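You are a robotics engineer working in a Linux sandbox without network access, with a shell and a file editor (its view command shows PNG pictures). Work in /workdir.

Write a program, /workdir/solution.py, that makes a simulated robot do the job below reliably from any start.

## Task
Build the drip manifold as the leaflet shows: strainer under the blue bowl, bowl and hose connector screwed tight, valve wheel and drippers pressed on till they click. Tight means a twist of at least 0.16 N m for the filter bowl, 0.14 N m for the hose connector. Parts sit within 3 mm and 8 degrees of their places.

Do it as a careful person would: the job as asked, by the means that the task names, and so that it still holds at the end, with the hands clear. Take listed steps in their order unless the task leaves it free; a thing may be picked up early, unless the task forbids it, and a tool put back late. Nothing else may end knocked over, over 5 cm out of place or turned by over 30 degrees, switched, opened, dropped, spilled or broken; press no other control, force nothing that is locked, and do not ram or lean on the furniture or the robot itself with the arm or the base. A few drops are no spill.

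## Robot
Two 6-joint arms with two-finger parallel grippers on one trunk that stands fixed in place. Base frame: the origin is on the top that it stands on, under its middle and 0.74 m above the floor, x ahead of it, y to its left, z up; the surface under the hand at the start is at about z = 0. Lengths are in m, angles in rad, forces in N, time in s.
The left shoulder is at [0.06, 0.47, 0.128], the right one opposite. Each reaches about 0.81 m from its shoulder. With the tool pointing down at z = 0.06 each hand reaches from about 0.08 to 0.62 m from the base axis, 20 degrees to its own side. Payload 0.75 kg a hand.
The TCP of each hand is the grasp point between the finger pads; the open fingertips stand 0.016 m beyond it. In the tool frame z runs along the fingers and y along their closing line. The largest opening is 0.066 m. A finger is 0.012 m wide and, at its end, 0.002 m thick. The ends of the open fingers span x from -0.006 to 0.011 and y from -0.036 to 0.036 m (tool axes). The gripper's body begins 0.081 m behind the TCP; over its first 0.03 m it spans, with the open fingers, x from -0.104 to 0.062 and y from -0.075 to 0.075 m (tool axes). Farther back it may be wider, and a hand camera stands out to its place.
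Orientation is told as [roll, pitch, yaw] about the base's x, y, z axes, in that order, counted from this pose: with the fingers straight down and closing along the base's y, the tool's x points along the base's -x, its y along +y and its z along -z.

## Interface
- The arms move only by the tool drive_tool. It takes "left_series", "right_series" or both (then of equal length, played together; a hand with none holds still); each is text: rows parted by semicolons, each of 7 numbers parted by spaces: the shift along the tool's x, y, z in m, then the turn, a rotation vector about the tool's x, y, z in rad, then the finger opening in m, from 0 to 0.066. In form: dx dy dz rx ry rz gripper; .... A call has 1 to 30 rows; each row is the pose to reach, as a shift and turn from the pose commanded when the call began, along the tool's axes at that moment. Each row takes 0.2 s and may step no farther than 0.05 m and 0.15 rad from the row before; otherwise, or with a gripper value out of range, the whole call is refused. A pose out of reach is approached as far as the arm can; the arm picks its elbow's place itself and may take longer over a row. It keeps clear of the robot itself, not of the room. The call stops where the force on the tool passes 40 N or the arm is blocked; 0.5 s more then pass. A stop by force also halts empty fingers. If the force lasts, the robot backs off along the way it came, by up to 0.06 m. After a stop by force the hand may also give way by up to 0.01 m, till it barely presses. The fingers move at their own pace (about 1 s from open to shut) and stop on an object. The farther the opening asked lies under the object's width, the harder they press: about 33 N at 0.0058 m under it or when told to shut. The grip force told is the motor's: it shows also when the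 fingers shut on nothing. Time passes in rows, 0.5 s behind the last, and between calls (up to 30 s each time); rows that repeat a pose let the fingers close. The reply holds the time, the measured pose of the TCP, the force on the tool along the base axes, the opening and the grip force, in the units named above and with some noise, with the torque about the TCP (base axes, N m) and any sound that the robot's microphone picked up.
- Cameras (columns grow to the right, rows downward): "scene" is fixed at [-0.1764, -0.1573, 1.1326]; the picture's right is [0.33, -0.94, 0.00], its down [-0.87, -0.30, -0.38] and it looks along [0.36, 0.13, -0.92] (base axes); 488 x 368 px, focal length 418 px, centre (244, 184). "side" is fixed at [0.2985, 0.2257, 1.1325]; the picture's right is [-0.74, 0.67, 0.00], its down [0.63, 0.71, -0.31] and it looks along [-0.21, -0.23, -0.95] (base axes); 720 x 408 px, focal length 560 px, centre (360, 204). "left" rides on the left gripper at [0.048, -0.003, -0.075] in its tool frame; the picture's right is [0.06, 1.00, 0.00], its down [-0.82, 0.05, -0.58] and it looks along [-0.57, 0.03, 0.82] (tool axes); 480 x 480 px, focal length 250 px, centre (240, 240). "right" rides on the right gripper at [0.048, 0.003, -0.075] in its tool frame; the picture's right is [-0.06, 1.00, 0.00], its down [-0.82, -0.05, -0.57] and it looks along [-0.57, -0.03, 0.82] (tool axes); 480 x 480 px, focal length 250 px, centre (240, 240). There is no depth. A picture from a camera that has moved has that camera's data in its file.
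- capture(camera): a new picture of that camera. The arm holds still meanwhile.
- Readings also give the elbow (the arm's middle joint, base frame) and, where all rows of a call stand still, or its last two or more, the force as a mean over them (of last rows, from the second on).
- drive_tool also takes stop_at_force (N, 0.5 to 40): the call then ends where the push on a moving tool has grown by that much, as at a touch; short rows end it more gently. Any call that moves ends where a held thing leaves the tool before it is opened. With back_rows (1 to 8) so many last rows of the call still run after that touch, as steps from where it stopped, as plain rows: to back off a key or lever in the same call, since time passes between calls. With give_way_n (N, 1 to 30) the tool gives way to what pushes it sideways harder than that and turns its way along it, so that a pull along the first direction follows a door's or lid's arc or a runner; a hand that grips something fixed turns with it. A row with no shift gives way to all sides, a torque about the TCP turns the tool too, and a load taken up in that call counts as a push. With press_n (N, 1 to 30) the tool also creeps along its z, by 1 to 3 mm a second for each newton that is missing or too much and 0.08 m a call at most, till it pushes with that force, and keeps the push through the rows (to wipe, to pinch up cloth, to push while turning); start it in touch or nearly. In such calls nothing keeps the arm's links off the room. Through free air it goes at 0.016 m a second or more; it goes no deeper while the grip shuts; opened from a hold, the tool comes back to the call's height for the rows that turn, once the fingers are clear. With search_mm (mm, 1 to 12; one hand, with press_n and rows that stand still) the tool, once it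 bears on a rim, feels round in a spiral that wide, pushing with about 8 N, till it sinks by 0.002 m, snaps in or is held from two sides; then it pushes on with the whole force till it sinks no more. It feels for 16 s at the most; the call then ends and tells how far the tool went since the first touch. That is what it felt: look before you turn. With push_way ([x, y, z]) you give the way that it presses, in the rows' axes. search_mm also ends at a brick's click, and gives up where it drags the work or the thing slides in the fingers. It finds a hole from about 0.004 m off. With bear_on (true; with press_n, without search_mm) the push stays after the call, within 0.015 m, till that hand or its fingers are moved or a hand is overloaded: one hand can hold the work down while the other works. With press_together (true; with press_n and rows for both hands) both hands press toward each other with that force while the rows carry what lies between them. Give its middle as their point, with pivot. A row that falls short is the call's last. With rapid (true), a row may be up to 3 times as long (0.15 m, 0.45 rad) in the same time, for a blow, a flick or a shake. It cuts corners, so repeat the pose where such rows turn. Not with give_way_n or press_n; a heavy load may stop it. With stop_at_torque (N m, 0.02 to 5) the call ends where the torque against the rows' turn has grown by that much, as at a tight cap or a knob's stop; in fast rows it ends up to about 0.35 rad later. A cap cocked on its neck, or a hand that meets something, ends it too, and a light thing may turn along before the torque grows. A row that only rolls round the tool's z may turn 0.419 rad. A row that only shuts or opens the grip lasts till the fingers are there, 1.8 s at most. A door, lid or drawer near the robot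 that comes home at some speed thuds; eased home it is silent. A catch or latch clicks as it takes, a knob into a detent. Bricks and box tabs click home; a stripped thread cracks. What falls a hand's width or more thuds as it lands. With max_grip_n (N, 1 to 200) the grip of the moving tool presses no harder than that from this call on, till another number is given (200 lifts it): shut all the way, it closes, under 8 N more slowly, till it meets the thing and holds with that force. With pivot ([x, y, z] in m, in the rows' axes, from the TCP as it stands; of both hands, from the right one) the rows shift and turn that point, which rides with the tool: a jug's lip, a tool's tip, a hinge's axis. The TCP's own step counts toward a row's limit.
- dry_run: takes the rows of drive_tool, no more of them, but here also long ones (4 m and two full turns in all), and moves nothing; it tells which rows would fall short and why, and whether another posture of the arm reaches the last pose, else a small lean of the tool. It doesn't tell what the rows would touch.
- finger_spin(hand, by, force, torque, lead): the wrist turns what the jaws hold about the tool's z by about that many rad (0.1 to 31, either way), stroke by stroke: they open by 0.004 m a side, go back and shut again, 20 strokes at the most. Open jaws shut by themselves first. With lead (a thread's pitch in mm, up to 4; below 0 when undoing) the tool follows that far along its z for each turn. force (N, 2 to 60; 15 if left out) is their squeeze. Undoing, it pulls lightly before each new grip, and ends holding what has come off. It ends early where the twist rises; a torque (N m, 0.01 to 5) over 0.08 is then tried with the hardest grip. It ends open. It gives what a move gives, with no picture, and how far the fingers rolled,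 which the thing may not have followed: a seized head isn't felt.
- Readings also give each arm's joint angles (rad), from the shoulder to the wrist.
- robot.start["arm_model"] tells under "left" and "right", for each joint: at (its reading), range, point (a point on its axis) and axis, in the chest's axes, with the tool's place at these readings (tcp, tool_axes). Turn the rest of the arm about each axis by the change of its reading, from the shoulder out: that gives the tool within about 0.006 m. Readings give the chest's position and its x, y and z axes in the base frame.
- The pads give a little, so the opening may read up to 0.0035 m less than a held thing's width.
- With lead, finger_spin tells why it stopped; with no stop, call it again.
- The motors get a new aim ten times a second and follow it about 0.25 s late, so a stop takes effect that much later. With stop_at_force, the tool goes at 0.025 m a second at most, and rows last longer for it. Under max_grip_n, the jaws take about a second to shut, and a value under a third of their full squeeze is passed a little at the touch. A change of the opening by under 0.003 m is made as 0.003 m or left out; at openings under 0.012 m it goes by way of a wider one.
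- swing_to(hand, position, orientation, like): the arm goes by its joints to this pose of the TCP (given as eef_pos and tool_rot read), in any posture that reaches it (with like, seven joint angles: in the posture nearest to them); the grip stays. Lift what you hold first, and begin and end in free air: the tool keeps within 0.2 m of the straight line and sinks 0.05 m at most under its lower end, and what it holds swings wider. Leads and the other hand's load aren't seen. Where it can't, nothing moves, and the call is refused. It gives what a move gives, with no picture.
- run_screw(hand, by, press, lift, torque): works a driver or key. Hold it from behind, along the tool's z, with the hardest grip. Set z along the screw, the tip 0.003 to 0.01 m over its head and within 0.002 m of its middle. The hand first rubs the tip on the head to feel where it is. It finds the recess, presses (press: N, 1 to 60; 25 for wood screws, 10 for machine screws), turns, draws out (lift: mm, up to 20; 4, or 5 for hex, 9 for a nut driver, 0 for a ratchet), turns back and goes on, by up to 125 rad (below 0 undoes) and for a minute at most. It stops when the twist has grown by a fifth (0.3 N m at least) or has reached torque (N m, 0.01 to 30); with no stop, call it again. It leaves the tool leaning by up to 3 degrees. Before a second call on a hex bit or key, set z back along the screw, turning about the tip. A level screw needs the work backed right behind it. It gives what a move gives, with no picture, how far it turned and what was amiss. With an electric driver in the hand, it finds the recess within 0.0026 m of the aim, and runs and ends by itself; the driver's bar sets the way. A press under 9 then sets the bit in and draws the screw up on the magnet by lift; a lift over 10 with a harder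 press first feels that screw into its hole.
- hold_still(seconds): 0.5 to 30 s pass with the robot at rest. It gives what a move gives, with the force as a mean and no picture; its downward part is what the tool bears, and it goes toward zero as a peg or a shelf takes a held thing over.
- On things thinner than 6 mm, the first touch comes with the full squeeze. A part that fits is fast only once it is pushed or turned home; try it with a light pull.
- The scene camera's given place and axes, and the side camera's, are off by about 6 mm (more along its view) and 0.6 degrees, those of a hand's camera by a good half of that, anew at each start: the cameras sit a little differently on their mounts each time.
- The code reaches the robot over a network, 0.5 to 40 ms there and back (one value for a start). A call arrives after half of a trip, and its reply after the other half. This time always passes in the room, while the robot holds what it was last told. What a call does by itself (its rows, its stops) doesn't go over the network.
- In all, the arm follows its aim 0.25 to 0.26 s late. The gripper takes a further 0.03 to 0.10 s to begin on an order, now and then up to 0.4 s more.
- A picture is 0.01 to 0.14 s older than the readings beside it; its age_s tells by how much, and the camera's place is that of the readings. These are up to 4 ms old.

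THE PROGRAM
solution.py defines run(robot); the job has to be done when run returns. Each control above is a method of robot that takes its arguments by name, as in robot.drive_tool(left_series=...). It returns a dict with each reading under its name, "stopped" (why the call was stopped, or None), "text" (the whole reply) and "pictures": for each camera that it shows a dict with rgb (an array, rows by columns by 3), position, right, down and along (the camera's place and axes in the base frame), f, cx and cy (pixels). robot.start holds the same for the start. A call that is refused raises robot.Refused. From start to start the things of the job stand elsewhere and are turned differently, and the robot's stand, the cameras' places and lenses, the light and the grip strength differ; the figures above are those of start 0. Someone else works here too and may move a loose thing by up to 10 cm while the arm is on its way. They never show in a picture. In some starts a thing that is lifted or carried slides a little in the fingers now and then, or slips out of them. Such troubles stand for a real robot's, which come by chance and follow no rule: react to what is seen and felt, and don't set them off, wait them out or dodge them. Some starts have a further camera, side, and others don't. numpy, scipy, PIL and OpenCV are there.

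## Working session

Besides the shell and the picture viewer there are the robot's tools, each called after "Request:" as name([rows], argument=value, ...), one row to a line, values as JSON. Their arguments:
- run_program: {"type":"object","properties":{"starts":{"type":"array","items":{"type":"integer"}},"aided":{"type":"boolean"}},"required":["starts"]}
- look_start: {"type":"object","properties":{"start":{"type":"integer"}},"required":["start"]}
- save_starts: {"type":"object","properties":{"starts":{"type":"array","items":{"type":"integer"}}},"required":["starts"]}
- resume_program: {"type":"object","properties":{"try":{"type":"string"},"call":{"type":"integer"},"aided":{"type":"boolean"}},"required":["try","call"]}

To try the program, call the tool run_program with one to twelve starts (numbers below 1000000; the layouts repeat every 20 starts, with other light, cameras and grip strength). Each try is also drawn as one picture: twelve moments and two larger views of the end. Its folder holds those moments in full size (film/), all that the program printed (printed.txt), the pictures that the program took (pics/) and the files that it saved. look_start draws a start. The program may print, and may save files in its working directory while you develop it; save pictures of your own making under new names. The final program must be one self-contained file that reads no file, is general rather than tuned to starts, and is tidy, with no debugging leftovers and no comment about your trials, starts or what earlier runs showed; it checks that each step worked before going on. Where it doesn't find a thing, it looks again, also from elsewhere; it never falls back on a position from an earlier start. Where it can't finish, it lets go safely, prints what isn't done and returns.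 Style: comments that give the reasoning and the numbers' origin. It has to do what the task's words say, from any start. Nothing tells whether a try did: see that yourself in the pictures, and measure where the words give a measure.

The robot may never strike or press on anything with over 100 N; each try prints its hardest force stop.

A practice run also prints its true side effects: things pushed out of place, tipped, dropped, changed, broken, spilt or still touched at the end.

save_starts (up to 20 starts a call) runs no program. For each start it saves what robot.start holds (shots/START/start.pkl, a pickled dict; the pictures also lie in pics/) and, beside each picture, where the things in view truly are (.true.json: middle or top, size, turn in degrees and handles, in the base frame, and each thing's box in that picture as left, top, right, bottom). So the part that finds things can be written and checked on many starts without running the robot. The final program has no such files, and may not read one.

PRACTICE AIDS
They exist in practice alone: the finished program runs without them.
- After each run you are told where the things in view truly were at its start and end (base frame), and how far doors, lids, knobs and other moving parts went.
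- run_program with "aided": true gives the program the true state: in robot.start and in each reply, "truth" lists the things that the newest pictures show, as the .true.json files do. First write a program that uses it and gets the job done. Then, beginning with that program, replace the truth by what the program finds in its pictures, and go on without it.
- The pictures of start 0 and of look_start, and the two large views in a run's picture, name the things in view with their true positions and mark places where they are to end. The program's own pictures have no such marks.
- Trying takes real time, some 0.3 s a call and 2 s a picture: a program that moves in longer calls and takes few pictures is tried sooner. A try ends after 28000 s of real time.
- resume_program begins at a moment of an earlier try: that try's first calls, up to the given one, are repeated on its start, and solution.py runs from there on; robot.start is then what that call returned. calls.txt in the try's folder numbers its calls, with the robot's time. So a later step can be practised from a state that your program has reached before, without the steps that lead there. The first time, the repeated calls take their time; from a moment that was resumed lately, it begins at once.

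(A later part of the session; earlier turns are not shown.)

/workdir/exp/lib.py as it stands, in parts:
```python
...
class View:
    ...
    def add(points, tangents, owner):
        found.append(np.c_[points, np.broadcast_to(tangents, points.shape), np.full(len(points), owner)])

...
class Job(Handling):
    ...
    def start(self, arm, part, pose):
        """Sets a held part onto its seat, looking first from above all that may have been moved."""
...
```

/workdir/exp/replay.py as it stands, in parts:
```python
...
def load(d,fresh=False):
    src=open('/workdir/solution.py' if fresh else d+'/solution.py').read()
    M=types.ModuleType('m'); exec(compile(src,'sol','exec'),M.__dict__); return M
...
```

View /workdir/runs/023_start303/film.png

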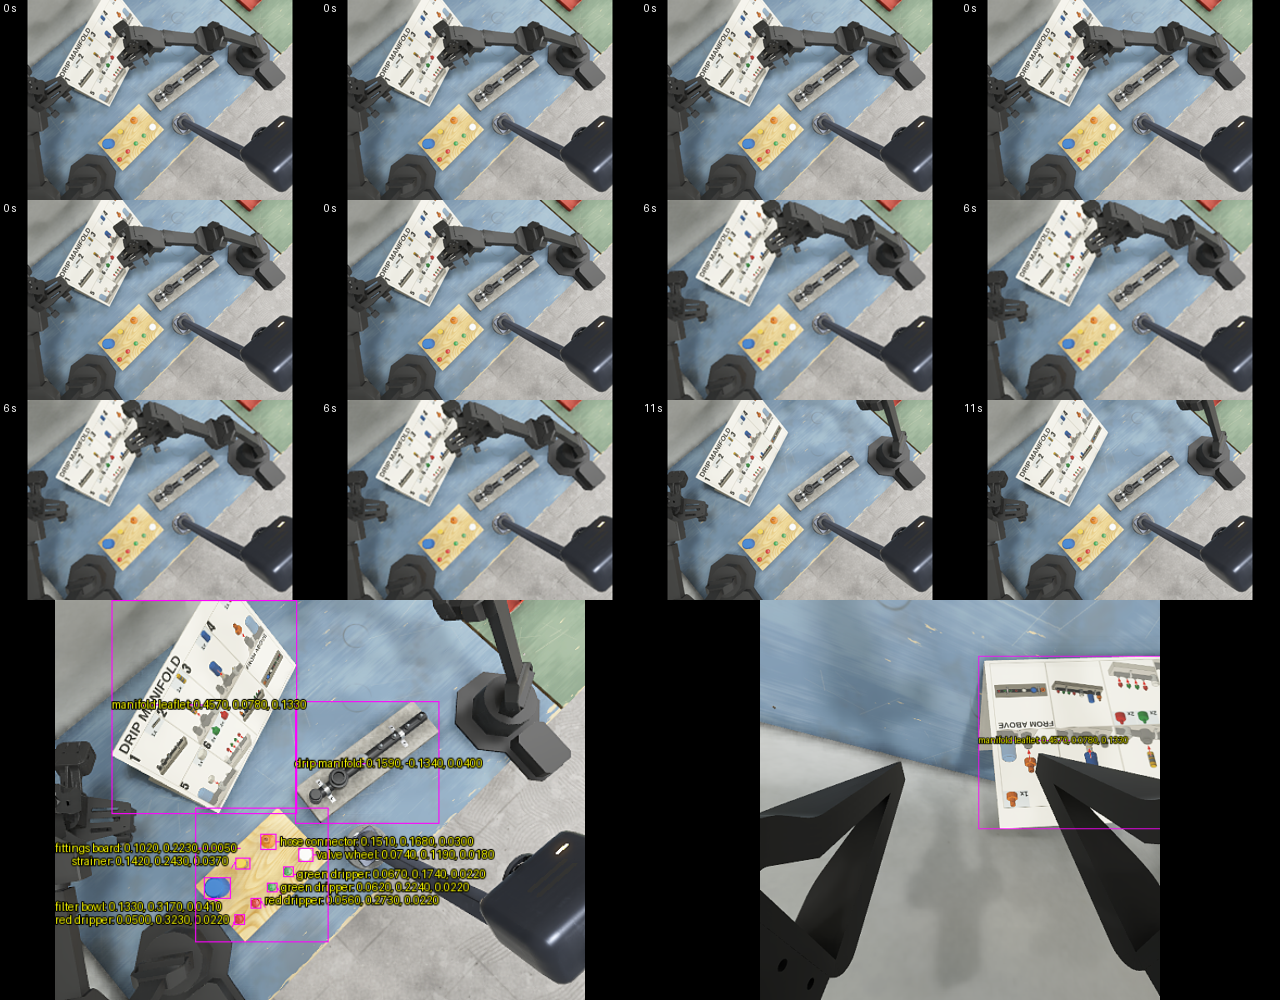

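```bash
cd /workdir && cp tmp/solution_final_022.py solution.py && cat runs/023_start303/log.txt | head -30; cut -c1-300 runs/023_start303/calls.txt; cat src/30_arm.py
```

```text
   2   large {'manifold': 0.82, 'board': 0.87, 'leaflet': 0.62}
   2   large {'manifold': 0.82, 'board': 0.87, 'leaflet': 0.66}
   5   go l [281.5 357.9 299.6] yaw -34 lean 0
   6    !! stopped in row 17 (right hand): the arm was blocked; the commanded pose is now the measured one
   6 Traceback (most recent call last):
  File "solution.py", line 2185, in debug_run
    try: body(r)
         ~~~~^^^
  File "solution.py", line 2198, in body
    j.survey(); P = j.world.parts
    ~~~~~~~~^^
  File "solution.py", line 1643, in survey
    self.park(arm)
    ~~~~~~~~~^^^^^
  File "solution.py", line 1606, in park
    self.go(arm, parking)
    ~~~~~~~^^^^^^^^^^^^^^
  File "solution.py", line 2132, in new
    r = old(self, *a, **k)
  File "solution.py", line 1601, in go
    arm.follow(leg)
    ~~~~~~~~~~^^^^^
  File "solution.py", line 2196, in follow
    return old(a, path, push, **k)
  File "solution.py", line 2132, in new
    r = old(self, *a, **k)
  File "solution.py", line 884, in follow
    raise Setback(reply["stopped"])
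<run_path>.Setback: stopped in row 17 (right hand): the arm was blocked; the commanded pose is now the measured one

1 0.1 s capture
2 0.1 s capture
3 2.0 s drive_tool
4 3.4 s drive_tool
5 6.0 s drive_tool
6 10.5 s drive_tool


# ----------------------------------------------------------------------------------------------
# An arm: where its hand truly is, and how to bring it somewhere in spite of friction.
# ----------------------------------------------------------------------------------------------

class Setback(Exception):
    """A step has not worked; the job goes on from what is seen then."""


JOINTS = [0, 1, 3, 4, 5, 6]  # the readings list seven joints, of which the third is fixed

# Spread of what the readings don't know of an arm. The task gives "some millimetres and 2 to 6
# degrees"; comparing camera poses with readings shows most of that to be offsets of the joints.
ARM_ERRORS = np.r_[0.02, 0.02, 0.02, 0.04, 0.035, 0.03,  # joint offsets
                   0.004, 0.004, 0.004, 0.008, 0.008,  # shift and tilt of the foot
                   0.0004, 0.0004, 0.0004, 0.005, 0.005, 0.003,  # what is left of the camera's mount
                   0.03, 0.03, 0.03]  # sag of shoulder, elbow and wrist for each m of overhang
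STIFFNESS = np.array([310, 310, 280, 130, 130, 130])  # N m / rad, from pressing on the bench
PLAY = np.r_[[0.0004] * 3, [0.003] * 3]  # what that model leaves from one pose to the next


def eased(rows):
    """Shares of a way that start and end gently; the last is held for a row, to come to rest."""
    u = np.minimum(np.arange(1, rows + 2) / rows, 1)
    return u * u * (3 - 2 * u)


class Chain:
    """The arm's kinematics, as robot.start gives them."""

    def __init__(self, model, chest):
        self.zero = np.array(model["at"])[JOINTS]
        self.limits = np.array(model["range"])[JOINTS]
        self.points = placed(chest, np.array(model["point"])[JOINTS])
        self.axes = unit(np.array(model["axis"])[JOINTS] @ chest[:3, :3].T)
        self.tool = chest @ frame(model["tcp"], Rotation.from_matrix(np.transpose(model["tool_axes"])).as_matrix())
        self.shoulder = self.points[1]

    def forward(self, q):
        """The tool's pose, and a point on each joint's axis and that axis."""
        R, t = np.eye(3), np.zeros(3)
        points, axes = np.empty((6, 3)), np.empty((6, 3))
        for j in range(6):
            points[j], axes[j] = R @ self.points[j] + t, R @ self.axes[j]
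            R = R @ turn(self.axes[j] * (q[j] - self.zero[j]))
            t = points[j] - R @ self.points[j]
        return frame(t, R) @ self.tool, points, axes

    def jacobian(self, q):
        tool, points, axes = self.forward(q)
        return np.vstack([np.cross(axes, tool[:3, 3] - points).T, axes.T])


class Arm:
    def __init__(self, robot, side):
        self.robot, self.side = robot, side
        start = robot.start
        chest = frame(start["chest position"], Rotation.from_matrix(np.transpose(start["chest axes"])).as_matrix())
        self.chain = Chain(start["arm_model"][side], chest)
        self.errors = np.zeros(len(ARM_ERRORS))
        self.bias = np.zeros(6)  # what the last picture showed beyond the model
        self.mount = None  # the camera in the tool frame
        self.held = None
        self.snaps = 0  # how many have been heard during this arm's moves
        self.opening = FULLY_OPEN
        self.read(start)
        # The arm is commanded in joint aims: aim = wanted reading + offset + friction * falling.
        # A joint at rest sits in the middle of its friction, with the upper arm sagging a little.
        self.falling = np.full(6, 0.5)
        self.aim = self.q + (0, -0.0115, -0.0065, 0, 0, 0)
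        self.offset = self.aim - self.q - self.lead(self.q, self.falling)
        self.offsets = [self.offset]

    def read(self, reply):
        self.reply = reply
        self.width = reply[self.side + "_width"]
        self.force = np.array(reply.get(self.side + "_mean force", reply[self.side + "_wrist_force"]))
        axes = Rotation.from_euler("xyz", reply[self.side + "_tool_rot"]).as_matrix() @ FINGERS_DOWN
        self.reading = frame(reply[self.side + "_eef_pos"], axes)
        self.twist = -axes[:, 2] @ reply[self.side + "_moment"]  # only the last joint's friction is in this
        # Angles are told in steps of 0.1 degree but the position to 0.1 mm, so all are combined.
        q = np.array(reply[self.side + "_joint angles"])[JOINTS]
        weight = np.array([8, 8, 8, 1, 1, 1])
        slope = np.vstack([weight[:, None] * self.chain.jacobian(q), np.eye(6)])
        gap = np.r_[weight * twist_to(self.chain.forward(q)[0], self.reading), np.zeros(6)]
        self.q = q + np.linalg.lstsq(slope, gap, rcond=None)[0]

    def modelled(self, q, errors=None):
        errors = self.errors if errors is None else errors
        tool, points, axes = self.chain.forward(q)
        overhang = -np.cross(axes, placed(tool, (0, 0, -0.11)) - points)[:, 2]
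        true_q = q + errors[:6]
        true_q[[1, 2, 4]] += errors[17:] * overhang[[1, 2, 4]]
        foot = frame(self.chain.shoulder)
        foot = twisted(foot, np.r_[errors[6:11], 0]) @ inverse(foot)
        return foot @ self.chain.forward(true_q)[0] @ twisted(np.eye(4), errors[11:17])

    def pose_at(self, q):
        return twisted(self.modelled(q), self.bias)

    @property
    def pose(self):
        return self.pose_at(self.q)

    def reach(self, position):
        return np.linalg.norm((position - self.chain.shoulder)[:2])

    def joints_for(self, pose, near=None):
        """The readings at which the hand truly has this pose, or None if it is out of reach."""
        if near is None:  # elbow up, facing the place, wrist turned the short way
            facing = heading(pose[:3, 3] - 0.2 * pose[:3, 2] - self.chain.shoulder)
            roll = wrapped(heading(pose[:3, 1]) - np.pi / 2 - facing)
            near = np.array([facing * self.chain.axes[0, 2], 0, 1.9, 0, 1.25, -roll * self.chain.axes[0, 2]])
        q = np.array(near)
        for _ in range(25):
            gap = twist_to(self.pose_at(q), pose)
            if np.abs(gap).max() < 2e-5:
                inside = (q > self.chain.limits[:, 0] + 0.06) & (q < self.chain.limits[:, 1] - 0.06)
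                return q if inside.all() else None
            step = np.linalg.lstsq(self.chain.jacobian(q), gap, rcond=1e-3)[0]
            q += step / max(1, np.abs(step).max() / 0.5)
        return None

    def lead(self, q, falling):
        """How much lower a joint's aim has to lie for it to slide toward smaller angles. These are
        the least widths of friction seen in slow sweeps; the shoulder's grows with its load."""
        reach = self.reach(placed(self.chain.forward(q)[0], (0, 0, -0.1)))
        return -falling * np.array([0.002, 0.004 + 0.06 * reach, 0.009, 0, 0.005, 0.003])

    def series(self, aims):
        """Joint aims as the robot's rows, with the present opening."""
        start = inverse(self.chain.forward(self.aim)[0])
        steps = [start @ self.chain.forward(aim)[0] for aim in aims]
        rows = [" ".join(f"{v:.6f}" for v in (*step[:3, 3], *rotvec(step[:3, :3]), self.opening)) for step in steps]
        return {self.side + "_series": "; ".join(rows)}

    def may_reach(self, q):
        """Whether the robot, which keeps clear of itself by its own measure, would go to these angles."""
        way = np.linspace(self.aim, q + self.offset + self.lead(q, 1), 5)[1:]
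        try:
            text = self.robot.dry_run(**self.series(way))["text"]
        except self.robot.Refused:
            return True
        return "fall short" not in text or "another posture" in text

    def send(self, aims, **options):
        """One drive_tool call. After a stop or a shortfall, the command stays where the arm has got to."""
        try:
            reply = self.robot.drive_tool(**self.series(aims), **options)
        except self.robot.Refused as refusal:
            raise Setback(f"the robot refused a move: {refusal}")
        self.snaps += any("snap" in line or "click" in line for line in reply["text"].splitlines() if "heard" in line)
        self.aim = np.array(aims[-1])
        self.read(reply)
        if reply["stopped"] or "commanded pose is now the measured one" in reply["text"]:
            self.aim = self.q.copy()
        elif "out of reach" in reply["text"]:
            self.aim = self.q + self.offset + self.lead(self.q, self.falling)
            raise Setback("the arm can't get there")
        return reply

    def follow(self, path, push=None, **options):
        """Drives through joint angles, a row each.

        Without a push the move is to touch nothing, and what it leaves undone goes into the offset, so
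        that a joint that sticks is urged harder the next time. With a push (N, downward) each joint's
        aim lies beyond its place by just the torque that this takes, so that nothing pushes sideways."""
        last, aims = self.q, [self.aim]
        for q in path:
            moves = np.abs(q - last) > 0.001
            self.falling = np.where(moves, q < last, self.falling)
            last = np.where(moves, q, last)
            aim = q + self.offset + self.lead(q, self.falling) - (push or 0) * self.chain.jacobian(q)[2] / STIFFNESS
            rows = int(self.rows_between(aims[-1], aim)) + 1
            aims += list(np.linspace(aims[-1], aim, rows + 1)[1:])
        for first in range(1, len(aims), 23):  # so many rows turn by less than half a turn
            reply = self.send(aims[first:first + 23], **options)
            if reply["stopped"]:
                raise Setback(reply["stopped"])
        if push is None:
            self.offset = self.aim - self.q - self.lead(self.q, self.falling)
            self.offsets.append(self.offset)
        return reply

    def unwind(self):
        """Stops urging all joints but the shoulder, or they would break away during its next move."""
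        others = np.arange(6) != 1
        self.offset = np.where(others, np.mean(self.offsets[-25:], 0), self.offset)
        self.falling = np.where(others, 0.5, self.falling)

    def rows_between(self, start, end):
        """A row may step 0.05 m and 0.15 rad; a tenth is kept in hand."""
        twist = twist_to(self.chain.forward(start)[0], self.chain.forward(end)[0])
        return max(np.linalg.norm(twist[:3]) / 0.045, np.linalg.norm(twist[3:]) / 0.135)

    def swing(self, start, end):
        """Rows from one set of joint angles to another, easing in and out."""
        marks = np.linspace(start, end, 5)
        rows = int(np.ceil(1.7 * sum(map(self.rows_between, marks, marks[1:])))) + 1
        return start + np.outer(eased(rows), end - start)

    def trace(self, poses, **options):
        """Drives through poses, a row each. At the end of the reach, some on the way may lie beyond it."""
        path = [self.q]
        for pose in poses:
            q = self.joints_for(pose, path[-1])
            path += [] if q is None else [q]
        if q is None:
            raise Setback("the place is out of reach")
        return self.follow(path[1:], **options)

    def glide(self, pose, step=0.025, **options):
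        """Drives along the straight line to a pose."""
        twist = twist_to(self.pose, pose)
        rows = int(1.5 * max(np.linalg.norm(twist[:3]) / step, np.linalg.norm(twist[3:]) / 0.1)) + 1
        return self.trace([twisted(self.pose, u * twist) for u in eased(rows)], **options)

    def lowered(self, q, point, height):
        """The joint angles after the shoulder alone has brought a point of the hand to a height."""
        q = q.copy()
        for _ in range(2):
            place = placed(self.pose_at(q), point)
            q[1] += (place[2] - height) / self.reach(place)
        return q

    def miss(self, point, goal):
        """How far beside a goal a point of the hand would come down by the shoulder alone."""
        return (goal - placed(self.pose_at(self.lowered(self.q, point, goal[2])), point))[:2]

    def settle(self, point, height):
        """Brings a point of the hand to within 1 mm of a height; the shoulder may need urging."""
        for _ in range(4):
            self.follow([self.lowered(self.q, point, height)] * 2)
            if abs(placed(self.pose, point)[2] - height) < 0.001:
                break

    def hover(self, pose, point, above, within=0.0005):
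        """Brings the hand to where a turn of the shoulder alone lowers its point onto the pose.

        A joint breaks away by 3 to 7 mrad at the least, so the long links are left as soon as they are
        near and the last millimetre is made up by the wrist. Returns the sideways miss."""
        goal = placed(pose, point)
        wanted = self.joints_for(pose, self.q)
        if wanted is None:
            raise Setback("the place is out of reach")
        wanted = self.lowered(wanted, point, goal[2] + above)
        for attempt in range(12):
            miss, step = self.miss(point, goal), wanted - self.q
            off = np.abs(step) > (0.004, max(0.4 * above, 0.0015) / self.reach(goal), 0.006, 0.015, 0.015, 0.02)
            if off.any() and attempt < 5:
                step[np.abs(step) < 0.002] = 0
                step[1] *= off[1] or step[1] > 0
            elif np.linalg.norm(miss) > within and attempt < 11:
                tool, points, axes = self.chain.forward(self.q)
                swing = np.cross(axes[3:5], placed(tool, point) - points[3:5])[:, :2].T
                step = np.r_[0, 0, 0, np.clip(np.linalg.solve(swing, miss), -0.02, 0.02), 0]
            else:
                self.unwind()
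                return np.linalg.norm(miss)
            self.follow([self.q + step] * 2)

    def mean_twist(self):
        """A reading scatters by 0.02 N m; four of them halve that."""
        twists = [self.twist]
        for _ in range(3):
            self.read(self.robot.hold_still(seconds=0.5))
            twists.append(self.twist)
        return np.mean(twists)

    def jaws(self, opening, **options):
        self.opening = opening
        return self.send([self.aim], **options)
```

```bash
cd /workdir && cat src/35_clearance.py src/45_plans.py
```

```text
# ----------------------------------------------------------------------------------------------
# Clearance. The robot does not keep clear of the room, so every way is checked beforehand, with
# the arm as a chain of balls (x, y, z, radius).
# ----------------------------------------------------------------------------------------------

# The hand in its tool frame (mm): rail, camera, the block opposite it, motor and wrist. The
# finger's y counts from its pad. Taken from the task's figures and from pictures of the hand.
HAND_BALLS = MM * np.array([(0, y, -97, 22) for y in (-56, -28, 0, 28, 56)] + [
    (50, 0, -82, 20), (25, 0, -110, 24), (-97, 0, -112, 28), (-62, 0, -122, 24),
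    (0, 0, -135, 36), (0, 0, -170, 34), (0, 0, -210, 36)])
FINGER_BALLS = MM * np.array([(-2, 2, 13.5, 2.5), (3.5, 2, 13.5, 2.5), (9, 2, 13.5, 2.5), (-3, 4, 4, 4), (7, 5, 4, 5),
                              (-7, 6, -10, 6), (8, 9, -10, 8), (-12, 9, -27, 8), (11, 15, -27, 10),
                              (-17, 12, -46, 11), (13, 19, -46, 14), (0, 15, -68, 18)])
LINK_RADIUS = 0.035
SIDE_LIMIT = 0.59  # the arms' feet end this far to either side


def stand_body(arms):
    """The robot's camera mast and the feet of its arms."""
    cones = lathe("black", [(0, 58), (50, 58), (50, 44), (112, 44)])
    cones += lathe("black", [(0, 30), (600, 30)], (0, 0, 100), unit(np.array([-0.35, 0, 1])))
    for arm in arms:
        foot = arm.chain.shoulder * (1, 1, 0) / MM
        cones += lathe("black", [(0, 104), (12, 104), (12, 68), (80, 68), (80, 48), (160, 48)], foot)
    body = Body("stand", cones)
    body.pose = np.eye(4)
    return body


def placed_balls(pose, balls):
    return np.c_[placed(pose, balls[:, :3]), balls[:, 3]]


def hand_balls(opening):
    """The rest of the hand, with 5 mm for the doubt about its shape, and then the fingers."""
    finger = FINGER_BALLS + (0, opening / 2, 0, 0)
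    return np.vstack([HAND_BALLS + (0, 0, 0, 0.005), finger, finger * (1, -1, 1, 1)])


def link_balls(arm, q):
    """Five balls of the upper arm, from above its foot to its bend, and six of the forearm."""
    _, joints, axes = arm.chain.forward(q)
    bend = joints[1] + turn(-0.2 * axes[1]) @ (joints[2] - joints[1])
    points = np.vstack([np.linspace(joints[1], bend, 9)[4:], np.linspace(joints[2], joints[4], 7)[:-1]])
    return np.c_[points, np.full(len(points), LINK_RADIUS)]


def part_balls(part, pose):
    """Balls round the rims of a part."""
    angle = np.arange(8) * np.pi / 4
    rims = [(part.radius - 0.003) * np.c_[np.cos(angle), np.sin(angle), 0 * angle] + z * UP
            for z in (0.003, part.body_height - 0.003)]
    points = placed(pose, np.vstack([*rims, (part.height - 0.003) * UP]))
    return np.c_[points, np.full(len(points), 0.003)]


def gap_to_solids(balls, cones, boxes, bench=True):
    """The least distance of the balls from the solids and the bench; below zero where they cut in."""
    def outside(*beyond):
        beyond = np.stack(beyond)
        return np.linalg.norm(np.maximum(beyond, 0), axis=0) + np.minimum(beyond.max(0), 0)

    offset = balls[:, None, :3] - cones[:, :3]
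    z = (offset * cones[:, 3:6]).sum(2)
    r = np.sqrt(np.maximum((offset ** 2).sum(2) - z ** 2, 0))
    gaps = [balls[:, 2]] * bench
    gaps += [outside(r - cones[:, [7, 9]].max(1), cones[:, 6] - z, z - cones[:, 8]).min(1, initial=1)]
    gaps += [outside(*(np.abs((balls[:, :3] - middle) @ R) - half).T) for R, middle, half, _, _ in boxes]
    return (np.min(gaps, 0) - balls[:, 3]).min()


def gap_between(some, others):
    return (np.linalg.norm(some[:, None, :3] - others[:, :3], axis=2) - some[:, 3:] - others[:, 3]).min()


class Clearance:
    """The least gap between an arm, with what it carries, and all else that is known. With an opening
    it is for a plan: the hand is taken as empty, and the other arm will have made way."""

    def __init__(self, world, arm, but=(), opening=None):
        self.arm = arm
        bodies = world.bodies(but=[arm.held, world.other(arm).held if opening else None, *but])
        self.cones, boxes = solids(bodies)
        self.boxes = [(R, middle, half + world.leaflet_doubt * (bodies[i] is world.leaflet), stuff, i)
                      for R, middle, half, stuff, i in boxes]
        # An elbow swings out behind its foot when the hand works close by. At the manifold's far end it
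        # has to; on the board's side it is kept in, since the bench may end at a wall there.
        for side in (-1, 1) if world.board.pose is None else [np.sign(world.board.position[1])]:
            self.boxes.append((np.eye(3), np.array([0, side * (SIDE_LIMIT + 1), 0]), np.ones(3), 0, 0))
        self.hand, self.others = hand_balls(opening or max(arm.opening, arm.width)), None
        if opening is None:
            other = world.other(arm)
            self.others = np.vstack([placed_balls(other.pose, hand_balls(FULLY_OPEN)), link_balls(other, other.q)])
            if arm.held:
                self.hand = np.vstack([self.hand, part_balls(arm.held, arm.held.in_hand)])

    def of_balls(self, balls):
        """The other arm is given 20 mm more, since both may be off their readings."""
        gap = gap_to_solids(balls, self.cones, self.boxes)
        return gap if self.others is None else min(gap, gap_between(balls, self.others) - 0.02)

    def of_hand(self, pose):
        return self.of_balls(placed_balls(pose, self.hand))

    def __call__(self, q):
        hand, links = placed_balls(self.arm.pose_at(q), self.hand), link_balls(self.arm, q)
        return min(self.of_balls(np.vstack([hand, links])), gap_between(hand, links[:5]))


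# ----------------------------------------------------------------------------------------------
# Plans: which hand takes a part, how, where it puts it, and by which way it goes there.
# ----------------------------------------------------------------------------------------------

YAWS = np.arange(24) * np.pi / 12
LEANS = (0, 0.15, -0.15, 0.3, -0.3, 0.45, -0.45, 0.6, -0.6, 0.7, -0.7, -0.8)
MOST_SLANT = dict(stand=0.3, screw=0, press=0.3)  # with which a part can still be fitted
FAR = 0.61  # from the shoulder; an upright hand reaches 0.58 m, a leaning one a little farther
STRETCHED = 0.6  # least bend of the elbow


def slant(in_hand):
    """The angle between the fingers and the axis of what they hold."""
    return np.arccos(np.clip(-in_hand[2, 2], -1, 1))


def approach_opening(part):
    return min(FULLY_OPEN, part.grip_width + 0.022)


def release_opening(part):
    return part.grip_width + 0.014


def raised(arm, q, height, outward=0.0):
    """Joint angles for the hand above its place, and so many times as far outward. At the end of its
    reach it is lifted by the shoulder alone."""
    pose = arm.pose_at(q)
    if pose[2, 3] >= height:
        return q
    way = UP + outward * unit((pose[:3, 3] - arm.chain.shoulder) * (1, 1, 0))
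    above = arm.joints_for(shifted(pose, (height - pose[2, 3]) * way), q)
    return above if above is not None and above[2] > STRETCHED else arm.lowered(q, (0, 0, 0), height)


class Planner:
    def __init__(self, world):
        self.world = world
        self.bearing = 0.0  # how far from its handiest yaw a hand is to come

    def tallest(self):
        """A height that clears any loose part, wherever someone may have put it."""
        return max([part.height for part in self.world.parts if part.state == "loose"], default=0.01) + 0.02

    def route(self, arm, goal):
        """The legs of the lowest way up, across and down that keeps 20 mm clear, but for near its ends."""
        gap = Clearance(self.world, arm)
        ends = [(arm.pose_at(q)[:3, 3], gap(q) - 0.002) for q in (arm.q, goal)]

        def shortfall(q):
            place = arm.pose_at(q)[:3, 3]
            return min(0.02, *(room + 0.15 * np.linalg.norm(place - end) for end, room in ends)) - gap(q)

        def above(q, height):
            """Up aslant, where going straight up would swing the elbow back or graze the mast."""
            ways = [raised(arm, q, height, outward) for outward in (0, 0.5, -0.5, 1)]
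            return min(ways, key=lambda way: max(shortfall(way), 0))

        found, lowest = [], 0
        if np.linalg.norm((ends[0][0] - ends[1][0])[:2]) > 0.03:
            lowest = self.tallest() + (arm.pose[2, 3] - placed_balls(arm.pose, gap.hand)[:, 2]).max()
        for aside in ([], [arm.joints_for(self.parking(arm))]):
            for height in [lowest] + [height for height in (0.1, 0.13, 0.16, 0.2, 0.25, 0.3) if height > lowest]:
                stops = [arm.q, above(arm.q, height), *aside, above(goal, height), goal]
                legs = [arm.swing(a, b) for a, b in zip(stops, stops[1:]) if a is not b]
                found.append((max(map(shortfall, np.vstack(legs))), legs))
                if found[-1][0] <= 0:
                    return legs
        worst, legs = min(found, key=lambda entry: entry[0])
        if worst > 0.01:
            raise Setback("there is no clear way")
        return legs

    def parking(self, arm):
        """Where a hand waits: on its own side, and higher than the leaflet's top."""
        side = np.sign(arm.chain.shoulder[1])
        return frame((0.28, 0.36 * side, 0.3), tool_axes(-0.6 * side))

    def lookouts(self, arm, ahead):
        """Poses from which a hand sees its half of the bench: from above, and then aslant from four sides,
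        since the top of a part may glare, or another thing may hide it. The first two look along the
        things that stand so far ahead, which then show between the fingers."""
        side, ahead = np.sign(arm.chain.shoulder[1]), np.clip(ahead, 0.08, 0.25)
        poses = [frame((x, y * side, z), tool_axes(yaw * side, lean)) for x, y, z, yaw, lean in (
            (ahead, 0.25, 0.29, -1.55, 0.4), (ahead, 0.08, 0.26, 1.55, 0), (0.3, 0.2, 0.24, 3.1, 0),
            (0.1, 0.22, 0.26, 0, 0), (0.1, 0.22, 0.26, -2.8, 0))]
        gap = Clearance(self.world, arm, opening=FULLY_OPEN)
        return [pose for pose in poses for q in [arm.joints_for(pose)] if q is not None and gap(q) > 0.015]

    def choose(self, arm, options, gap, limit=np.inf):
        """The best of some (awkwardness, pose) as (cost, pose), or None. A pose is judged 15 mm above
        its place, where the ground no longer counts; every mm of room less than that costs as much as
        a lean of 4 degrees."""
        best = None
        for cost, pose in sorted(options, key=lambda entry: entry[0]):
            if cost >= limit:
                break
            low = shifted(pose, 0.015 * UP)
            room = min(gap.of_hand(low), gap.of_hand(pose) + 0.013, gap.of_hand(shifted(pose, 0.05 * UP)))
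            q = arm.joints_for(low) if room > 0.002 and cost + 150 * (0.015 - room) < limit else None
            if q is not None and q[2] > STRETCHED and min(gap(q), gap(raised(arm, q, pose[2, 3] + 0.055))) > 0.002:
                cost += 150 * max(0.015 - min(room, gap(q)), 0) + 2 * max(1 - q[2], 0)
                near_foot = arm.reach(pose[:3, 3]) < 0.28
                if cost < limit and (not near_foot or self.allowed(arm, pose, q)):
                    limit, _ = best = cost, pose
        return best

    def allowed(self, arm, pose, near):
        """Whether the robot lets its hand come so close to its foot, with 2 mm to spare."""
        inward = unit((arm.chain.shoulder - pose[:3, 3]) * (1, 1, 0))
        q = arm.joints_for(shifted(pose, 0.002 * (inward - UP)), near)
        return q is not None and arm.may_reach(q)

    def askew(self, arm, pose):
        """A hand is handiest with its camera looking away from the shoulder."""
        away = heading(pose[:3, 3] - arm.chain.shoulder)
        return 0.2 * abs(wrapped(heading(pose[:3, 1]) - np.pi / 2 - away - self.bearing))

    def grip_pose(self, part, axes):
        """The pads on the part's grip, or as near as leaves 3.5 mm under the fingertips' corners."""
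        grip = placed(part.pose, part.grip_height * UP)
        pose = frame(grip - axes @ PINCH, axes)
        return shifted(pose, max(self.world.ground(grip) + 0.0035 - placed(pose, FINGER[2:4])[:, 2].min(), 0) * UP)

    def grip(self, arm, part, most_lean=1.0, limit=np.inf):
        """How to take a part, with the fingers as nearly along its axis as can be."""
        yaws = YAWS if abs(part.axis[2]) > 0.98 else heading(part.axis) + YAWS[np.abs(np.sin(YAWS)) < 0.6]
        poses = [self.grip_pose(part, tool_axes(yaw, lean)) for yaw in yaws for lean in LEANS if abs(lean) <= most_lean]
        # The pads turn a lying part into line, but only a want of room is a reason to make them.
        options = [(self.askew(arm, pose) + 2 * slant(inverse(pose) @ part.pose) + 4 * abs(pose[:3, 1] @ part.axis),
                    pose) for pose in poses]
        return self.choose(arm, options, Clearance(self.world, arm, [part], approach_opening(part)), limit)

    def placing(self, arm, part, in_hand, pose, limit=np.inf):
        """How to hold the hand so that a part has this pose, turned any way about the upright."""
        poses = [twisted(pose, np.r_[0, 0, 0, yaw * UP]) @ inverse(in_hand) for yaw in YAWS]
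        gap = Clearance(self.world, arm, [part], release_opening(part))
        return self.choose(arm, [(self.askew(arm, pose), pose) for pose in poses], gap, limit)

    def seat(self, part):
        return self.world.manifold.pose @ frame(part.seat)

    def stroke(self, arm, part):
        """How far back (below 0) and forth the open hand can turn round a seated part: 1.5 rad at most."""
        gap = Clearance(self.world, arm, [part], release_opening(part))
        lowest, ends = shifted(arm.pose, (part.seat[2] - part.position[2]) * UP), []
        for step in (-0.1, 0.1):
            angle, q = 0, arm.q
            while abs(angle) < 1.45:
                q = arm.joints_for(spun(lowest, part.position, angle + step), q)
                if q is None or gap(q) < 0.004:
                    break
                angle += step
            ends.append(angle)
        return ends

    def fitters(self, part):
        """The arms that can work upright above a part's seat, the nearer first."""
        above = placed(self.seat(part), (part.grip_height + 0.03) * UP)
        near, far = sorted(self.world.arms, key=lambda arm: arm.reach(above))
        q = far.joints_for(frame(above, tool_axes(heading(above - far.chain.shoulder))))
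        return [near, far] if q is not None and q[2] > STRETCHED + 0.25 else [near]

    def fitting_grip(self, part, limit):
        """The best (cost, arm, pose) that takes a standing part so that it can be fitted, or None."""
        best = None
        for arm in self.fitters(part):
            if arm.reach(part.position) < FAR:
                grip = self.grip(arm, part, MOST_SLANT[part.fit], limit)
                if grip:
                    limit, _, _ = best = grip[0], arm, grip[1]
        return best

    def fetch(self, part):
        """The arm that takes a loose part next and its pose, or None for both."""
        best = self.fitting_grip(part, 2.5) if part.upright else None
        if best is None:
            grips = [(grip[0] + arm.reach(part.position), arm, grip[1])
                     for arm in self.world.arms for grip in [self.grip(arm, part)] if grip]
            best = min(grips, key=lambda entry: entry[0], default=(0, None, None))
        return best[1:]

    def room(self, part, spot):
        """How far the nearest thing is from a place on the bench or the board; 70 mm is plenty."""
        cones, boxes = solids(self.world.bodies(but=[part, self.world.board]))
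        return min(gap_to_solids(np.r_[spot[:2], 0.02, 0][None], cones, boxes, bench=False), 0.07)

    def spots(self, arm, part):
        """Free places on the bench or the board as (cost, position), the handiest first."""
        world, fitters = self.world, self.fitters(part)
        hand, found = arm.pose[:2, 3], []
        for spot in np.mgrid[0.0:0.45:0.015, -0.4:0.41:0.015, 0:1].reshape(3, -1).T:
            reach = max(arm.reach(spot), min(each.reach(spot) for each in fitters))
            beyond_board = (np.abs(placed(inverse(world.board.pose), spot)) - world.board.boxes[0][1])[:2].max()
            if 0.28 < reach < FAR and abs(beyond_board) > part.radius + 0.006 and arm.reach(spot) > 0.2:
                room, on_board = self.room(part, spot), beyond_board < 0
                if room > 0.034 and (on_board or world.bare_bench(spot, 0.04)):
                    near_edge = not on_board and not world.bare_bench(spot, 0.07)
                    cost = 6 * max(reach - 0.52, 0) + 15 * (0.07 - room) + np.linalg.norm(spot[:2] - hand)
                    found.append((cost + 0.3 * near_edge, spot + world.ground(spot) * UP))
        return sorted(found, key=lambda entry: entry[0])

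    def relay(self, arm, part, in_hand):
        """Where to stand a part so that it can be taken and fitted, as its pose and the hand's. One that
        is held too far askew for that is laid where a leaning hand can take it from its top."""
        lying = frame(part.radius * UP, turn(np.pi / 2 * unit(np.cross(in_hand[2, :3] + 1e-9, UP))))
        spots, part, best, limit = self.spots(arm, part), copy.copy(part), None, 7.0
        for rest in (np.eye(4), lying):
            for cost, spot in spots[:60]:
                part.pose = shifted(rest, spot)
                put = self.placing(arm, part, in_hand, part.pose, limit - cost)
                left = put and min(limit - cost - put[0], 2 if part.upright else 2.3)
                take = put and (self.fitting_grip(part, left) if part.upright else self.grip(arm, part, limit=left))
                if take:
                    limit, best = cost + put[0] + take[0] - 0.1, (part.pose, put[1])
            if best:
                return best
        raise Setback("there is no free place to put it down")
```

```bash
cd /workdir && python3 - <<'E'
import pickle, numpy as np
L=pickle.load(open('runs/023_start303/log.pkl','rb'))
for i,(n,kw,o) in enumerate(L):
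    if n=='capture': continue
    print('-----',i,n)
    for k,v in kw.items():
        print(k); print('\n'.join(str(v).split('; ')))
    print('\n'.join(l for l in o['text'].split('\n') if 'right' in l or 'stop' in l or 'heard' in l or 'clock' in l))
E
ls runs | grep 303; head -8 runs/018_start303/log.txt
```

```text
----- 0 start
clock: 0.0
right_eef_pos: [0.291, 0.003, 0.2141]
right_tool_rot: [-0.035, 0.017, 0.002]
right_wrist_force: [-0.2, -0.8, -0.4]
right_moment: [-0.13, 0.1, 0.0]
right_width: 0.0659
right_gripper_force: 0.1
right_joint angles: [1.117, 0.897, 0.0, 0.171, 0.0, 2.114, 1.115]
right_elbow: [0.1791, -0.2259, 0.2687]
----- 3 drive_tool
left_series
-0.001730 -0.001233 -0.008482 -0.004692 0.006525 0.000007 0.066000
-0.001730 -0.001233 -0.008482 -0.004692 0.006525 0.000007 0.066000
clock: 2.0
right_eef_pos: [0.2908, 0.0031, 0.2137]
right_tool_rot: [-0.035, 0.017, 0.002]
right_wrist_force: [-0.7, 0.0, 0.1]
right_moment: [-0.09, -0.01, -0.03]
right_width: 0.0659
right_gripper_force: 0.0
right_joint angles: [1.117, 0.892, 0.0, 0.182, 0.002, 2.108, 1.115]
right_elbow: [0.1792, -0.2271, 0.27]
----- 4 drive_tool
right_series
0.003655 -0.007496 -0.035265 -0.060879 -0.029843 0.000033 0.066000
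0.008355 -0.017122 -0.069881 -0.121757 -0.059687 0.000066 0.066000
0.014079 -0.028834 -0.103687 -0.182636 -0.089530 0.000098 0.066000
0.014079 -0.028834 -0.103687 -0.182636 -0.089530 0.000098 0.066000
clock: 3.4
right_eef_pos: [0.2789, -0.0207, 0.3082]
right_tool_rot: [0.126, -0.065, -0.002]
right_wrist_force: [-2.1, -4.8, -7.3]
right_moment: [-0.18, 0.07, 0.04]
right_width: 0.0659
right_gripper_force: 0.1
right_joint angles: [1.119, 0.771, 0.0, 0.052, -0.003, 2.178, 1.114]
right_elbow: [0.1701, -0.2439, 0.302]
right joints allow a turn about the tool's z of: [1.92, -4.014]
----- 5 drive_tool
left_series
0.002978 0.004203 -0.000756 0.009337 -0.013413 0.021081 0.066000
0.001763 0.007947 0.005092 0.009254 -0.014432 0.076276 0.066000
0.000295 0.013490 0.013772 0.009010 -0.015923 0.156183 0.066000
-0.000989 0.020227 0.024379 0.008527 -0.017701 0.250913 0.066000
-0.001790 0.027484 0.035895 0.007790 -0.019564 0.350580 0.066000
-0.002014 0.034511 0.047164 0.006872 -0.021307 0.445299 0.066000
-0.001789 0.040516 0.056902 0.005933 -0.022744 0.525189 0.066000
-0.001409 0.044695 0.063749 0.005196 -0.023711 0.580368 0.066000
-0.001219 0.046260 0.066328 0.004904 -0.024066 0.600957 0.066000
-0.001219 0.046260 0.066328 0.004904 -0.024066 0.600957 0.066000
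clock: 6.0
right_eef_pos: [0.2789, -0.0207, 0.3083]
right_tool_rot: [0.126, -0.065, -0.002]
right_wrist_force: [-1.1, -3.5, -5.0]
right_moment: [-0.08, 0.03, 0.02]
right_width: 0.0659
right_gripper_force: 0.1
right_joint angles: [1.119, 0.77, 0.0, 0.052, -0.003, 2.176, 1.114]
right_elbow: [0.1701, -0.2439, 0.302]
----- 6 drive_tool
right_series
-0.003390 -0.002471 0.000492 0.005716 0.001229 -0.007347 0.066000
-0.010666 -0.010659 -0.004508 0.011513 0.000393 -0.026635 0.066000
-0.021051 -0.024236 -0.011857 0.020518 -0.000258 -0.056563 0.066000
-0.032766 -0.043261 -0.020566 0.032117 0.000066 -0.095302 0.066000
-0.043939 -0.067574 -0.029561 0.045575 0.002125 -0.141016 0.066000
-0.052819 -0.096602 -0.037766 0.060037 0.006510 -0.191878 0.066000
-0.058009 -0.129294 -0.044204 0.074573 0.013529 -0.246072 0.066000
-0.058662 -0.164186 -0.048112 0.088266 0.023142 -0.301804 0.066000
-0.054603 -0.199558 -0.049044 0.100325 0.034957 -0.357309 0.066000
-0.046346 -0.233656 -0.046954 0.110187 0.048271 -0.410854 0.066000
-0.034995 -0.264893 -0.042224 0.117591 0.062167 -0.460733 0.066000
-0.022069 -0.291990 -0.035642 0.122598 0.075615 -0.505266 0.066000
-0.009290 -0.314022 -0.028323 0.125558 0.087585 -0.542793 0.066000
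0.001617 -0.330365 -0.021571 0.127011 0.097118 -0.571656 0.066000
0.009082 -0.340553 -0.016714 0.127555 0.103368 -0.590202 0.066000
0.011802 -0.344093 -0.014899 0.127673 0.105597 -0.596758 0.066000
0.011802 -0.344093 -0.014899 0.127673 0.105597 -0.596758 0.066000
clock: 10.5
right_eef_pos: [0.4523, -0.2241, 0.3763]
right_tool_rot: [0.043, -0.256, 0.523]
right_wrist_force: [-4.0, -3.0, -4.9]
right_moment: [-0.08, 0.12, 0.05]
right_width: 0.0659
right_gripper_force: 0.2
right_joint angles: [0.545, 0.639, 0.0, 0.026, 0.047, 2.22, 0.047]
right_elbow: [0.254, -0.3529, 0.3331]
right joints allow a turn about the tool's z of: [0.0, 0.0]
stops so far: 1
stopped in row 17 (right hand): the arm was blocked; the commanded pose is now the measured one
018_start303
023_start303
   2   large {'manifold': 0.82, 'board': 0.87, 'leaflet': 0.62}
   2   large {'manifold': 0.82, 'board': 0.87, 'leaflet': 0.66}
   5   go l [282.2 358.8 299.9] yaw -34 lean 0
   6   go r [ 268.6 -363.   281.3] yaw 34 lean -0
   8   large {'manifold': 0.82, 'board': 0.87, 'leaflet': 0.76}
   8   large {'manifold': 0.82, 'board': 0.87, 'leaflet': 0.76}
   9   go r [ 171.  -252.8  292.4] yaw 89 lean 23
  10  look r loc=1 [(640, 0.89), (112, 0.94)] bias [ 0.1 -0.  -0. ] man [ 163.4 -134.4] -90.4 t=14
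```

```bash
cd /workdir && cat exp/lib.py exp/base.py | head -80; ls shots | tr '\n' ' '; python3 - <<'E'
import pickle, glob, numpy as np
rows=[]
for f in glob.glob('shots/*/start.pkl'):
    s=pickle.load(open(f,'rb')); n=int(f.split('/')[1]); rows.append((n%20,n,s))
seen={r[1] for r in rows}
for f in glob.glob('runs/*/log.pkl'):
    n=int(f.split('start')[1].split('/')[0].split('_')[0])
    if n in seen: continue
    try: s=pickle.load(open(f,'rb'))[0][2]
    except Exception as e: continue
    if s.get('clock',1)>0: continue
    seen.add(n); rows.append((n%20,n,s))
for l,n,s in sorted(rows,key=lambda r:r[:2]):
    print(l,n,s['left_eef_pos'],s['left_joint angles'][3],s['right_eef_pos'],s['right_joint angles'][3])
print(s['arm_model']['right'])
E
```

```text
"""Builds the drip manifold of the leaflet with two soft arms and their cameras."""
import contextlib
import copy

import cv2
import numpy as np
from scipy.spatial.transform import Rotation

# ----------------------------------------------------------------------------------------------
# Geometry. A pose is a 4 x 4 matrix; a twist is a shift and then a turn, along the base axes.
# ----------------------------------------------------------------------------------------------

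MM = 0.001
UP = np.array([0.0, 0.0, 1.0])
FINGERS_DOWN = np.diag([-1.0, 1.0, -1.0])  # the tool's axes at roll = pitch = yaw = 0


def unit(v):
    return v / (np.linalg.norm(v, axis=-1, keepdims=True) + 1e-12)


def wrapped(angle):
    return (angle + np.pi) % (2 * np.pi) - np.pi


def heading(v):
    return np.arctan2(v[1], v[0])


def turn(w):
    return cv2.Rodrigues(np.asarray(w, float))[0]


def rotvec(R):
    sine = (R - R.T)[(2, 0, 1), (1, 2, 0)] / 2
    angle = np.arctan2(np.linalg.norm(sine), (np.trace(R) - 1) / 2)
    return angle * unit(sine) if angle < 3 else Rotation.from_matrix(R).as_rotvec()


def frame(position=(0, 0, 0), axes=np.eye(3)):
    T = np.eye(4)
    T[:3, :3], T[:3, 3] = axes, position
    return T


def inverse(T):
    return frame(-T[:3, 3] @ T[:3, :3], T[:3, :3].T)


def placed(T, points):
    return np.asarray(points) @ T[:3, :3].T + T[:3, 3]


def twisted(T, twist):
    return frame(T[:3, 3] + twist[:3], turn(twist[3:]) @ T[:3, :3])


def twist_to(A, B):
    return np.r_[B[:3, 3] - A[:3, 3], rotvec(B[:3, :3] @ A[:3, :3].T)]


def shifted(T, shift):
    return frame(T[:3, 3] + shift, T[:3, :3])


def spun(T, centre, angle):
    """Turned clockwise, as seen from above, about the upright through a point."""
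    R = turn(-angle * UP)
    return frame(centre + R @ (T[:3, 3] - centre), R @ T[:3, :3])


def tool_axes(yaw, lean=0.0):
    """Fingers down, the hand's camera looking toward yaw; lean swings the tips toward the camera."""
    return turn(yaw * UP) @ FINGERS_DOWN @ turn([0, lean, 0])


# ----------------------------------------------------------------------------------------------
# Shapes, as stacks of cones and a few boxes. The sizes (mm) were measured by fitting these
# outlines to close pictures of the things from many sides.
# ----------------------------------------------------------------------------------------------
0 1 10 11 12 13 14 15 16 17 18 19 2 3 4 5 6 7 8 9 0 0 [0.3094, 0.4465, 0.3424] 1.482 [0.3954, -0.4701, 0.2035] 1.733
0 220 [0.2811, 0.3108, 0.3433] 1.41 [0.3955, -0.4701, 0.2039] 1.733
0 300 [0.3513, 0.4011, 0.2789] 1.6 [0.3954, -0.4702, 0.2034] 1.733
0 440 [0.3665, 0.4031, 0.2838] 1.531 [0.3954, -0.4701, 0.2037] 1.733
1 1 [0.2892, 0.3435, 0.3565] 1.381 [0.2904, 0.0004, 0.2266] 0.265
1 21 [0.3222, 0.3513, 0.3303] 1.422 [0.3953, -0.4701, 0.2045] 1.733
1 221 [0.2871, 0.3051, 0.3436] 1.382 [0.395, -0.4703, 0.2043] 1.733
1 441 [0.2756, 0.3157, 0.354] 1.382 [0.2903, 0.0005, 0.2266] 0.269
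2 2 [0.3259, 0.4499, 0.2795] 1.702 [0.3951, -0.4694, 0.2042] 1.733
2 102 [0.308, 0.4245, 0.3065] 1.637 [0.3951, -0.4692, 0.2042] 1.733
2 442 [0.3152, 0.3347, 0.3317] 1.414 [0.3952, -0.4694, 0.204] 1.733
3 3 [0.3159, 0.3308, 0.2824] 1.614 [0.3956, -0.47, 0.2048] 1.731
3 103 [0.2798, 0.3936, 0.278] 1.801 [0.3956, -0.4699, 0.2047] 1.731
3 303 [0.2769, 0.3145, 0.359] 1.351 [0.291, 0.003, 0.2141] 0.171
3 1003 [0.2748, 0.3794, 0.352] 1.484 [0.3959, -0.47, 0.2048] 1.731
4 4 [0.3621, 0.4165, 0.2873] 1.543 [0.395, -0.47, 0.2039] 1.733
4 104 [0.2804, 0.3116, 0.3545] 1.36 [0.395, -0.4701, 0.2039] 1.733
4 444 [0.3437, 0.4561, 0.267] 1.696 [0.3952, -0.47, 0.2038] 1.733
4 1024 [0.3241, 0.368, 0.2582] 1.731 [0.3952, -0.47, 0.2039] 1.731
5 5 [0.2719, 0.3186, 0.3313] 1.504 [0.3955, -0.4696, 0.2037] 1.733
5 105 [0.3217, 0.3813, 0.2957] 1.609 [0.3952, -0.4695, 0.2036] 1.733
5 305 [0.3371, 0.4028, 0.251] 1.749 [0.3955, -0.4695, 0.2038] 1.733
5 1005 [0.2895, 0.3027, 0.3024] 1.557 [0.3953, -0.4698, 0.2038] 1.733
6 6 [0.3628, 0.3954, 0.2766] 1.567 [0.3955, -0.47, 0.2037] 1.731
6 106 [0.3044, 0.3492, 0.2605] 1.756 [0.3956, -0.4701, 0.2037] 1.731
6 1006 [0.329, 0.345, 0.3152] 1.461 [0.3955, -0.47, 0.2035] 1.731
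7 7 [0.3997, 0.4435, 0.284] 1.431 [0.3958, -0.4704, 0.2042] 1.731
7 107 [0.3258, 0.5043, 0.2505] 1.805 [0.3958, -0.4703, 0.2042] 1.731
7 1007 [0.3065, 0.326, 0.3406] 1.382 [0.3957, -0.4702, 0.2044] 1.731
8 8 [0.289, 0.3415, 0.3] 1.635 [0.3955, -0.4702, 0.2042] 1.733
8 108 [0.3294, 0.371, 0.3094] 1.52 [0.3956, -0.4704, 0.2044] 1.731
8 1008 [0.305, 0.3992, 0.2719] 1.765 [0.3955, -0.4704, 0.2045] 1.731
9 9 [0.3159, 0.3743, 0.2879] 1.649 [0.396, -0.4698, 0.2042] 1.731
9 109 [0.2867, 0.4433, 0.3357] 1.573 [0.3959, -0.4697, 0.204] 1.731
9 1009 [0.3546, 0.4715, 0.3067] 1.504 [0.3959, -0.4697, 0.204] 1.731
10 10 [0.3955, 0.4705, 0.2037] 1.731 [0.2855, -0.4075, 0.347] 1.504
10 210 [0.3949, 0.471, 0.2037] 1.733 [0.2721, -0.3186, 0.3579] 1.377
10 310 [0.3951, 0.471, 0.2035] 1.733 [0.3249, -0.4547, 0.3268] 1.511
10 430 [0.3952, 0.4709, 0.2036] 1.731 [0.2912, -0.3011, 0.3354] 1.403
10 1030 [0.3956, 0.4708, 0.2035] 1.731 [0.3005, -0.3262, 0.3199] 1.494
11 11 [0.2714, 0.4097, 0.3335] 1.604 [0.3953, -0.4704, 0.2044] 1.733
11 111 [0.2756, 0.3158, 0.3422] 1.438 [0.3951, -0.4703, 0.2043] 1.733
11 1011 [0.2767, 0.3149, 0.35] 1.398 [0.2902, -0.0004, 0.2266] 0.312
12 12 [0.3948, 0.4705, 0.2034] 1.733 [0.2846, -0.3964, 0.3515] 1.478
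12 112 [0.3954, 0.4704, 0.2035] 1.733 [0.3384, -0.4041, 0.3191] 1.477
12 1012 [0.3961, 0.4705, 0.2471] 1.588 [0.2904, -0.337, 0.2535] 1.799
13 13 [0.2655, 0.4033, 0.2884] 1.803 [0.3955, -0.4693, 0.2038] 1.731
13 213 [0.3117, 0.4424, 0.3299] 1.532 [0.3956, -0.4692, 0.204] 1.731
13 313 [0.3889, 0.445, 0.2782] 1.496 [0.3956, -0.4695, 0.2037] 1.731
13 433 [0.3096, 0.3388, 0.3573] 1.311 [0.3956, -0.4695, 0.2039] 1.731
14 14 [0.3331, 0.3869, 0.3001] 1.564 [0.3953, -0.4697, 0.2046] 1.731
14 214 [0.2831, 0.3086, 0.3448] 1.395 [0.3954, -0.4697, 0.2045] 1.731
14 434 [0.402, 0.4496, 0.2577] 1.527 [0.3955, -0.4698, 0.2048] 1.731
15 15 [0.3083, 0.4681, 0.346] 1.473 [0.395, -0.4704, 0.2038] 1.733
15 215 [0.3135, 0.3991, 0.2933] 1.66 [0.3954, -0.4705, 0.2042] 1.731
15 435 [0.369, 0.415, 0.2758] 1.564 [0.3954, -0.4704, 0.2043] 1.731
16 16 [0.3953, 0.4692, 0.2041] 1.731 [0.272, -0.3182, 0.3214] 1.548
16 216 [0.3958, 0.4693, 0.2638] 1.529 [0.302, -0.3901, 0.2681] 1.78
16 436 [0.3964, 0.4693, 0.3055] 1.354 [0.2545, -0.3625, 0.3098] 1.702
16 1016 [0.3953, 0.4693, 0.2516] 1.574 [0.2654, -0.391, 0.2559] 1.916
17 17 [0.2817, 0.3106, 0.3322] 1.463 [0.3955, -0.4704, 0.205] 1.73
17 217 [0.285, 0.3073, 0.3371] 1.426 [0.3959, -0.4704, 0.2047] 1.73
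17 317 [0.2986, 0.4059, 0.3009] 1.674 [0.3956, -0.4704, 0.205] 1.73
17 437 [0.352, 0.3975, 0.314] 1.452 [0.3958, -0.4703, 0.2051] 1.73
17 1017 [0.3347, 0.375, 0.2744] 1.648 [0.3955, -0.4704, 0.2049] 1.73
18 18 [0.3336, 0.3934, 0.3169] 1.494 [0.396, -0.4703, 0.2045] 1.73
18 218 [0.3033, 0.3813, 0.272] 1.752 [0.3957, -0.47, 0.2045] 1.73
18 438 [0.2872, 0.3391, 0.2976] 1.644 [0.3957, -0.4703, 0.2042] 1.73
19 19 [0.2947, 0.3596, 0.2876] 1.693 [0.3959, -0.4706, 0.204] 1.731
19 219 [0.3278, 0.359, 0.2613] 1.698 [0.3958, -0.4706, 0.2042] 1.731
19 439 [0.3018, 0.4012, 0.3275] 1.548 [0.3959, -0.4704, 0.2042] 1.731
{'at': [0.00017, -0.06842, 0.0, 1.73102, -0.00279, 1.48842, -0.00279], 'range': [[-3.05433, 3.05433], [-1.81514, 1.22173], [0.0, 0.0], [0.03491, 3.10669], [-3.05433, 3.05433], [-1.8326, 2.19911], [-3.05433, 3.05433]], 'point': [[0.06, -0.47, -0.048], [0.06, -0.47, 0.0], [0.06, -0.47, 0.0], [0.0989, -0.47, 0.3034], [0.2981, -0.47, 0.2851], [0.3976, -0.4699, 0.2759], [0.3967, -0.4702, 0.1712]], 'axis': [[0.0, 0.0, 1.0], [-0.0002, 1.0, 0.0], [0.0, 0.0, 0.0], [-0.0002, 1.0, 0.0], [0.9958, 0.0002, -0.0916], [-0.0004, 1.0, -0.0028], [-0.0093, -0.0028, -1.0]], 'slides': [False, False, False, False, False, False, False], 'tcp': [0.3959, -0.4705, 0.0762], 'tool_axes': [[-1.0, -0.0024, 0.0085], [-0.0024, 1.0, -0.0028], [-0.0085, -0.0028, -1.0]]}
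```

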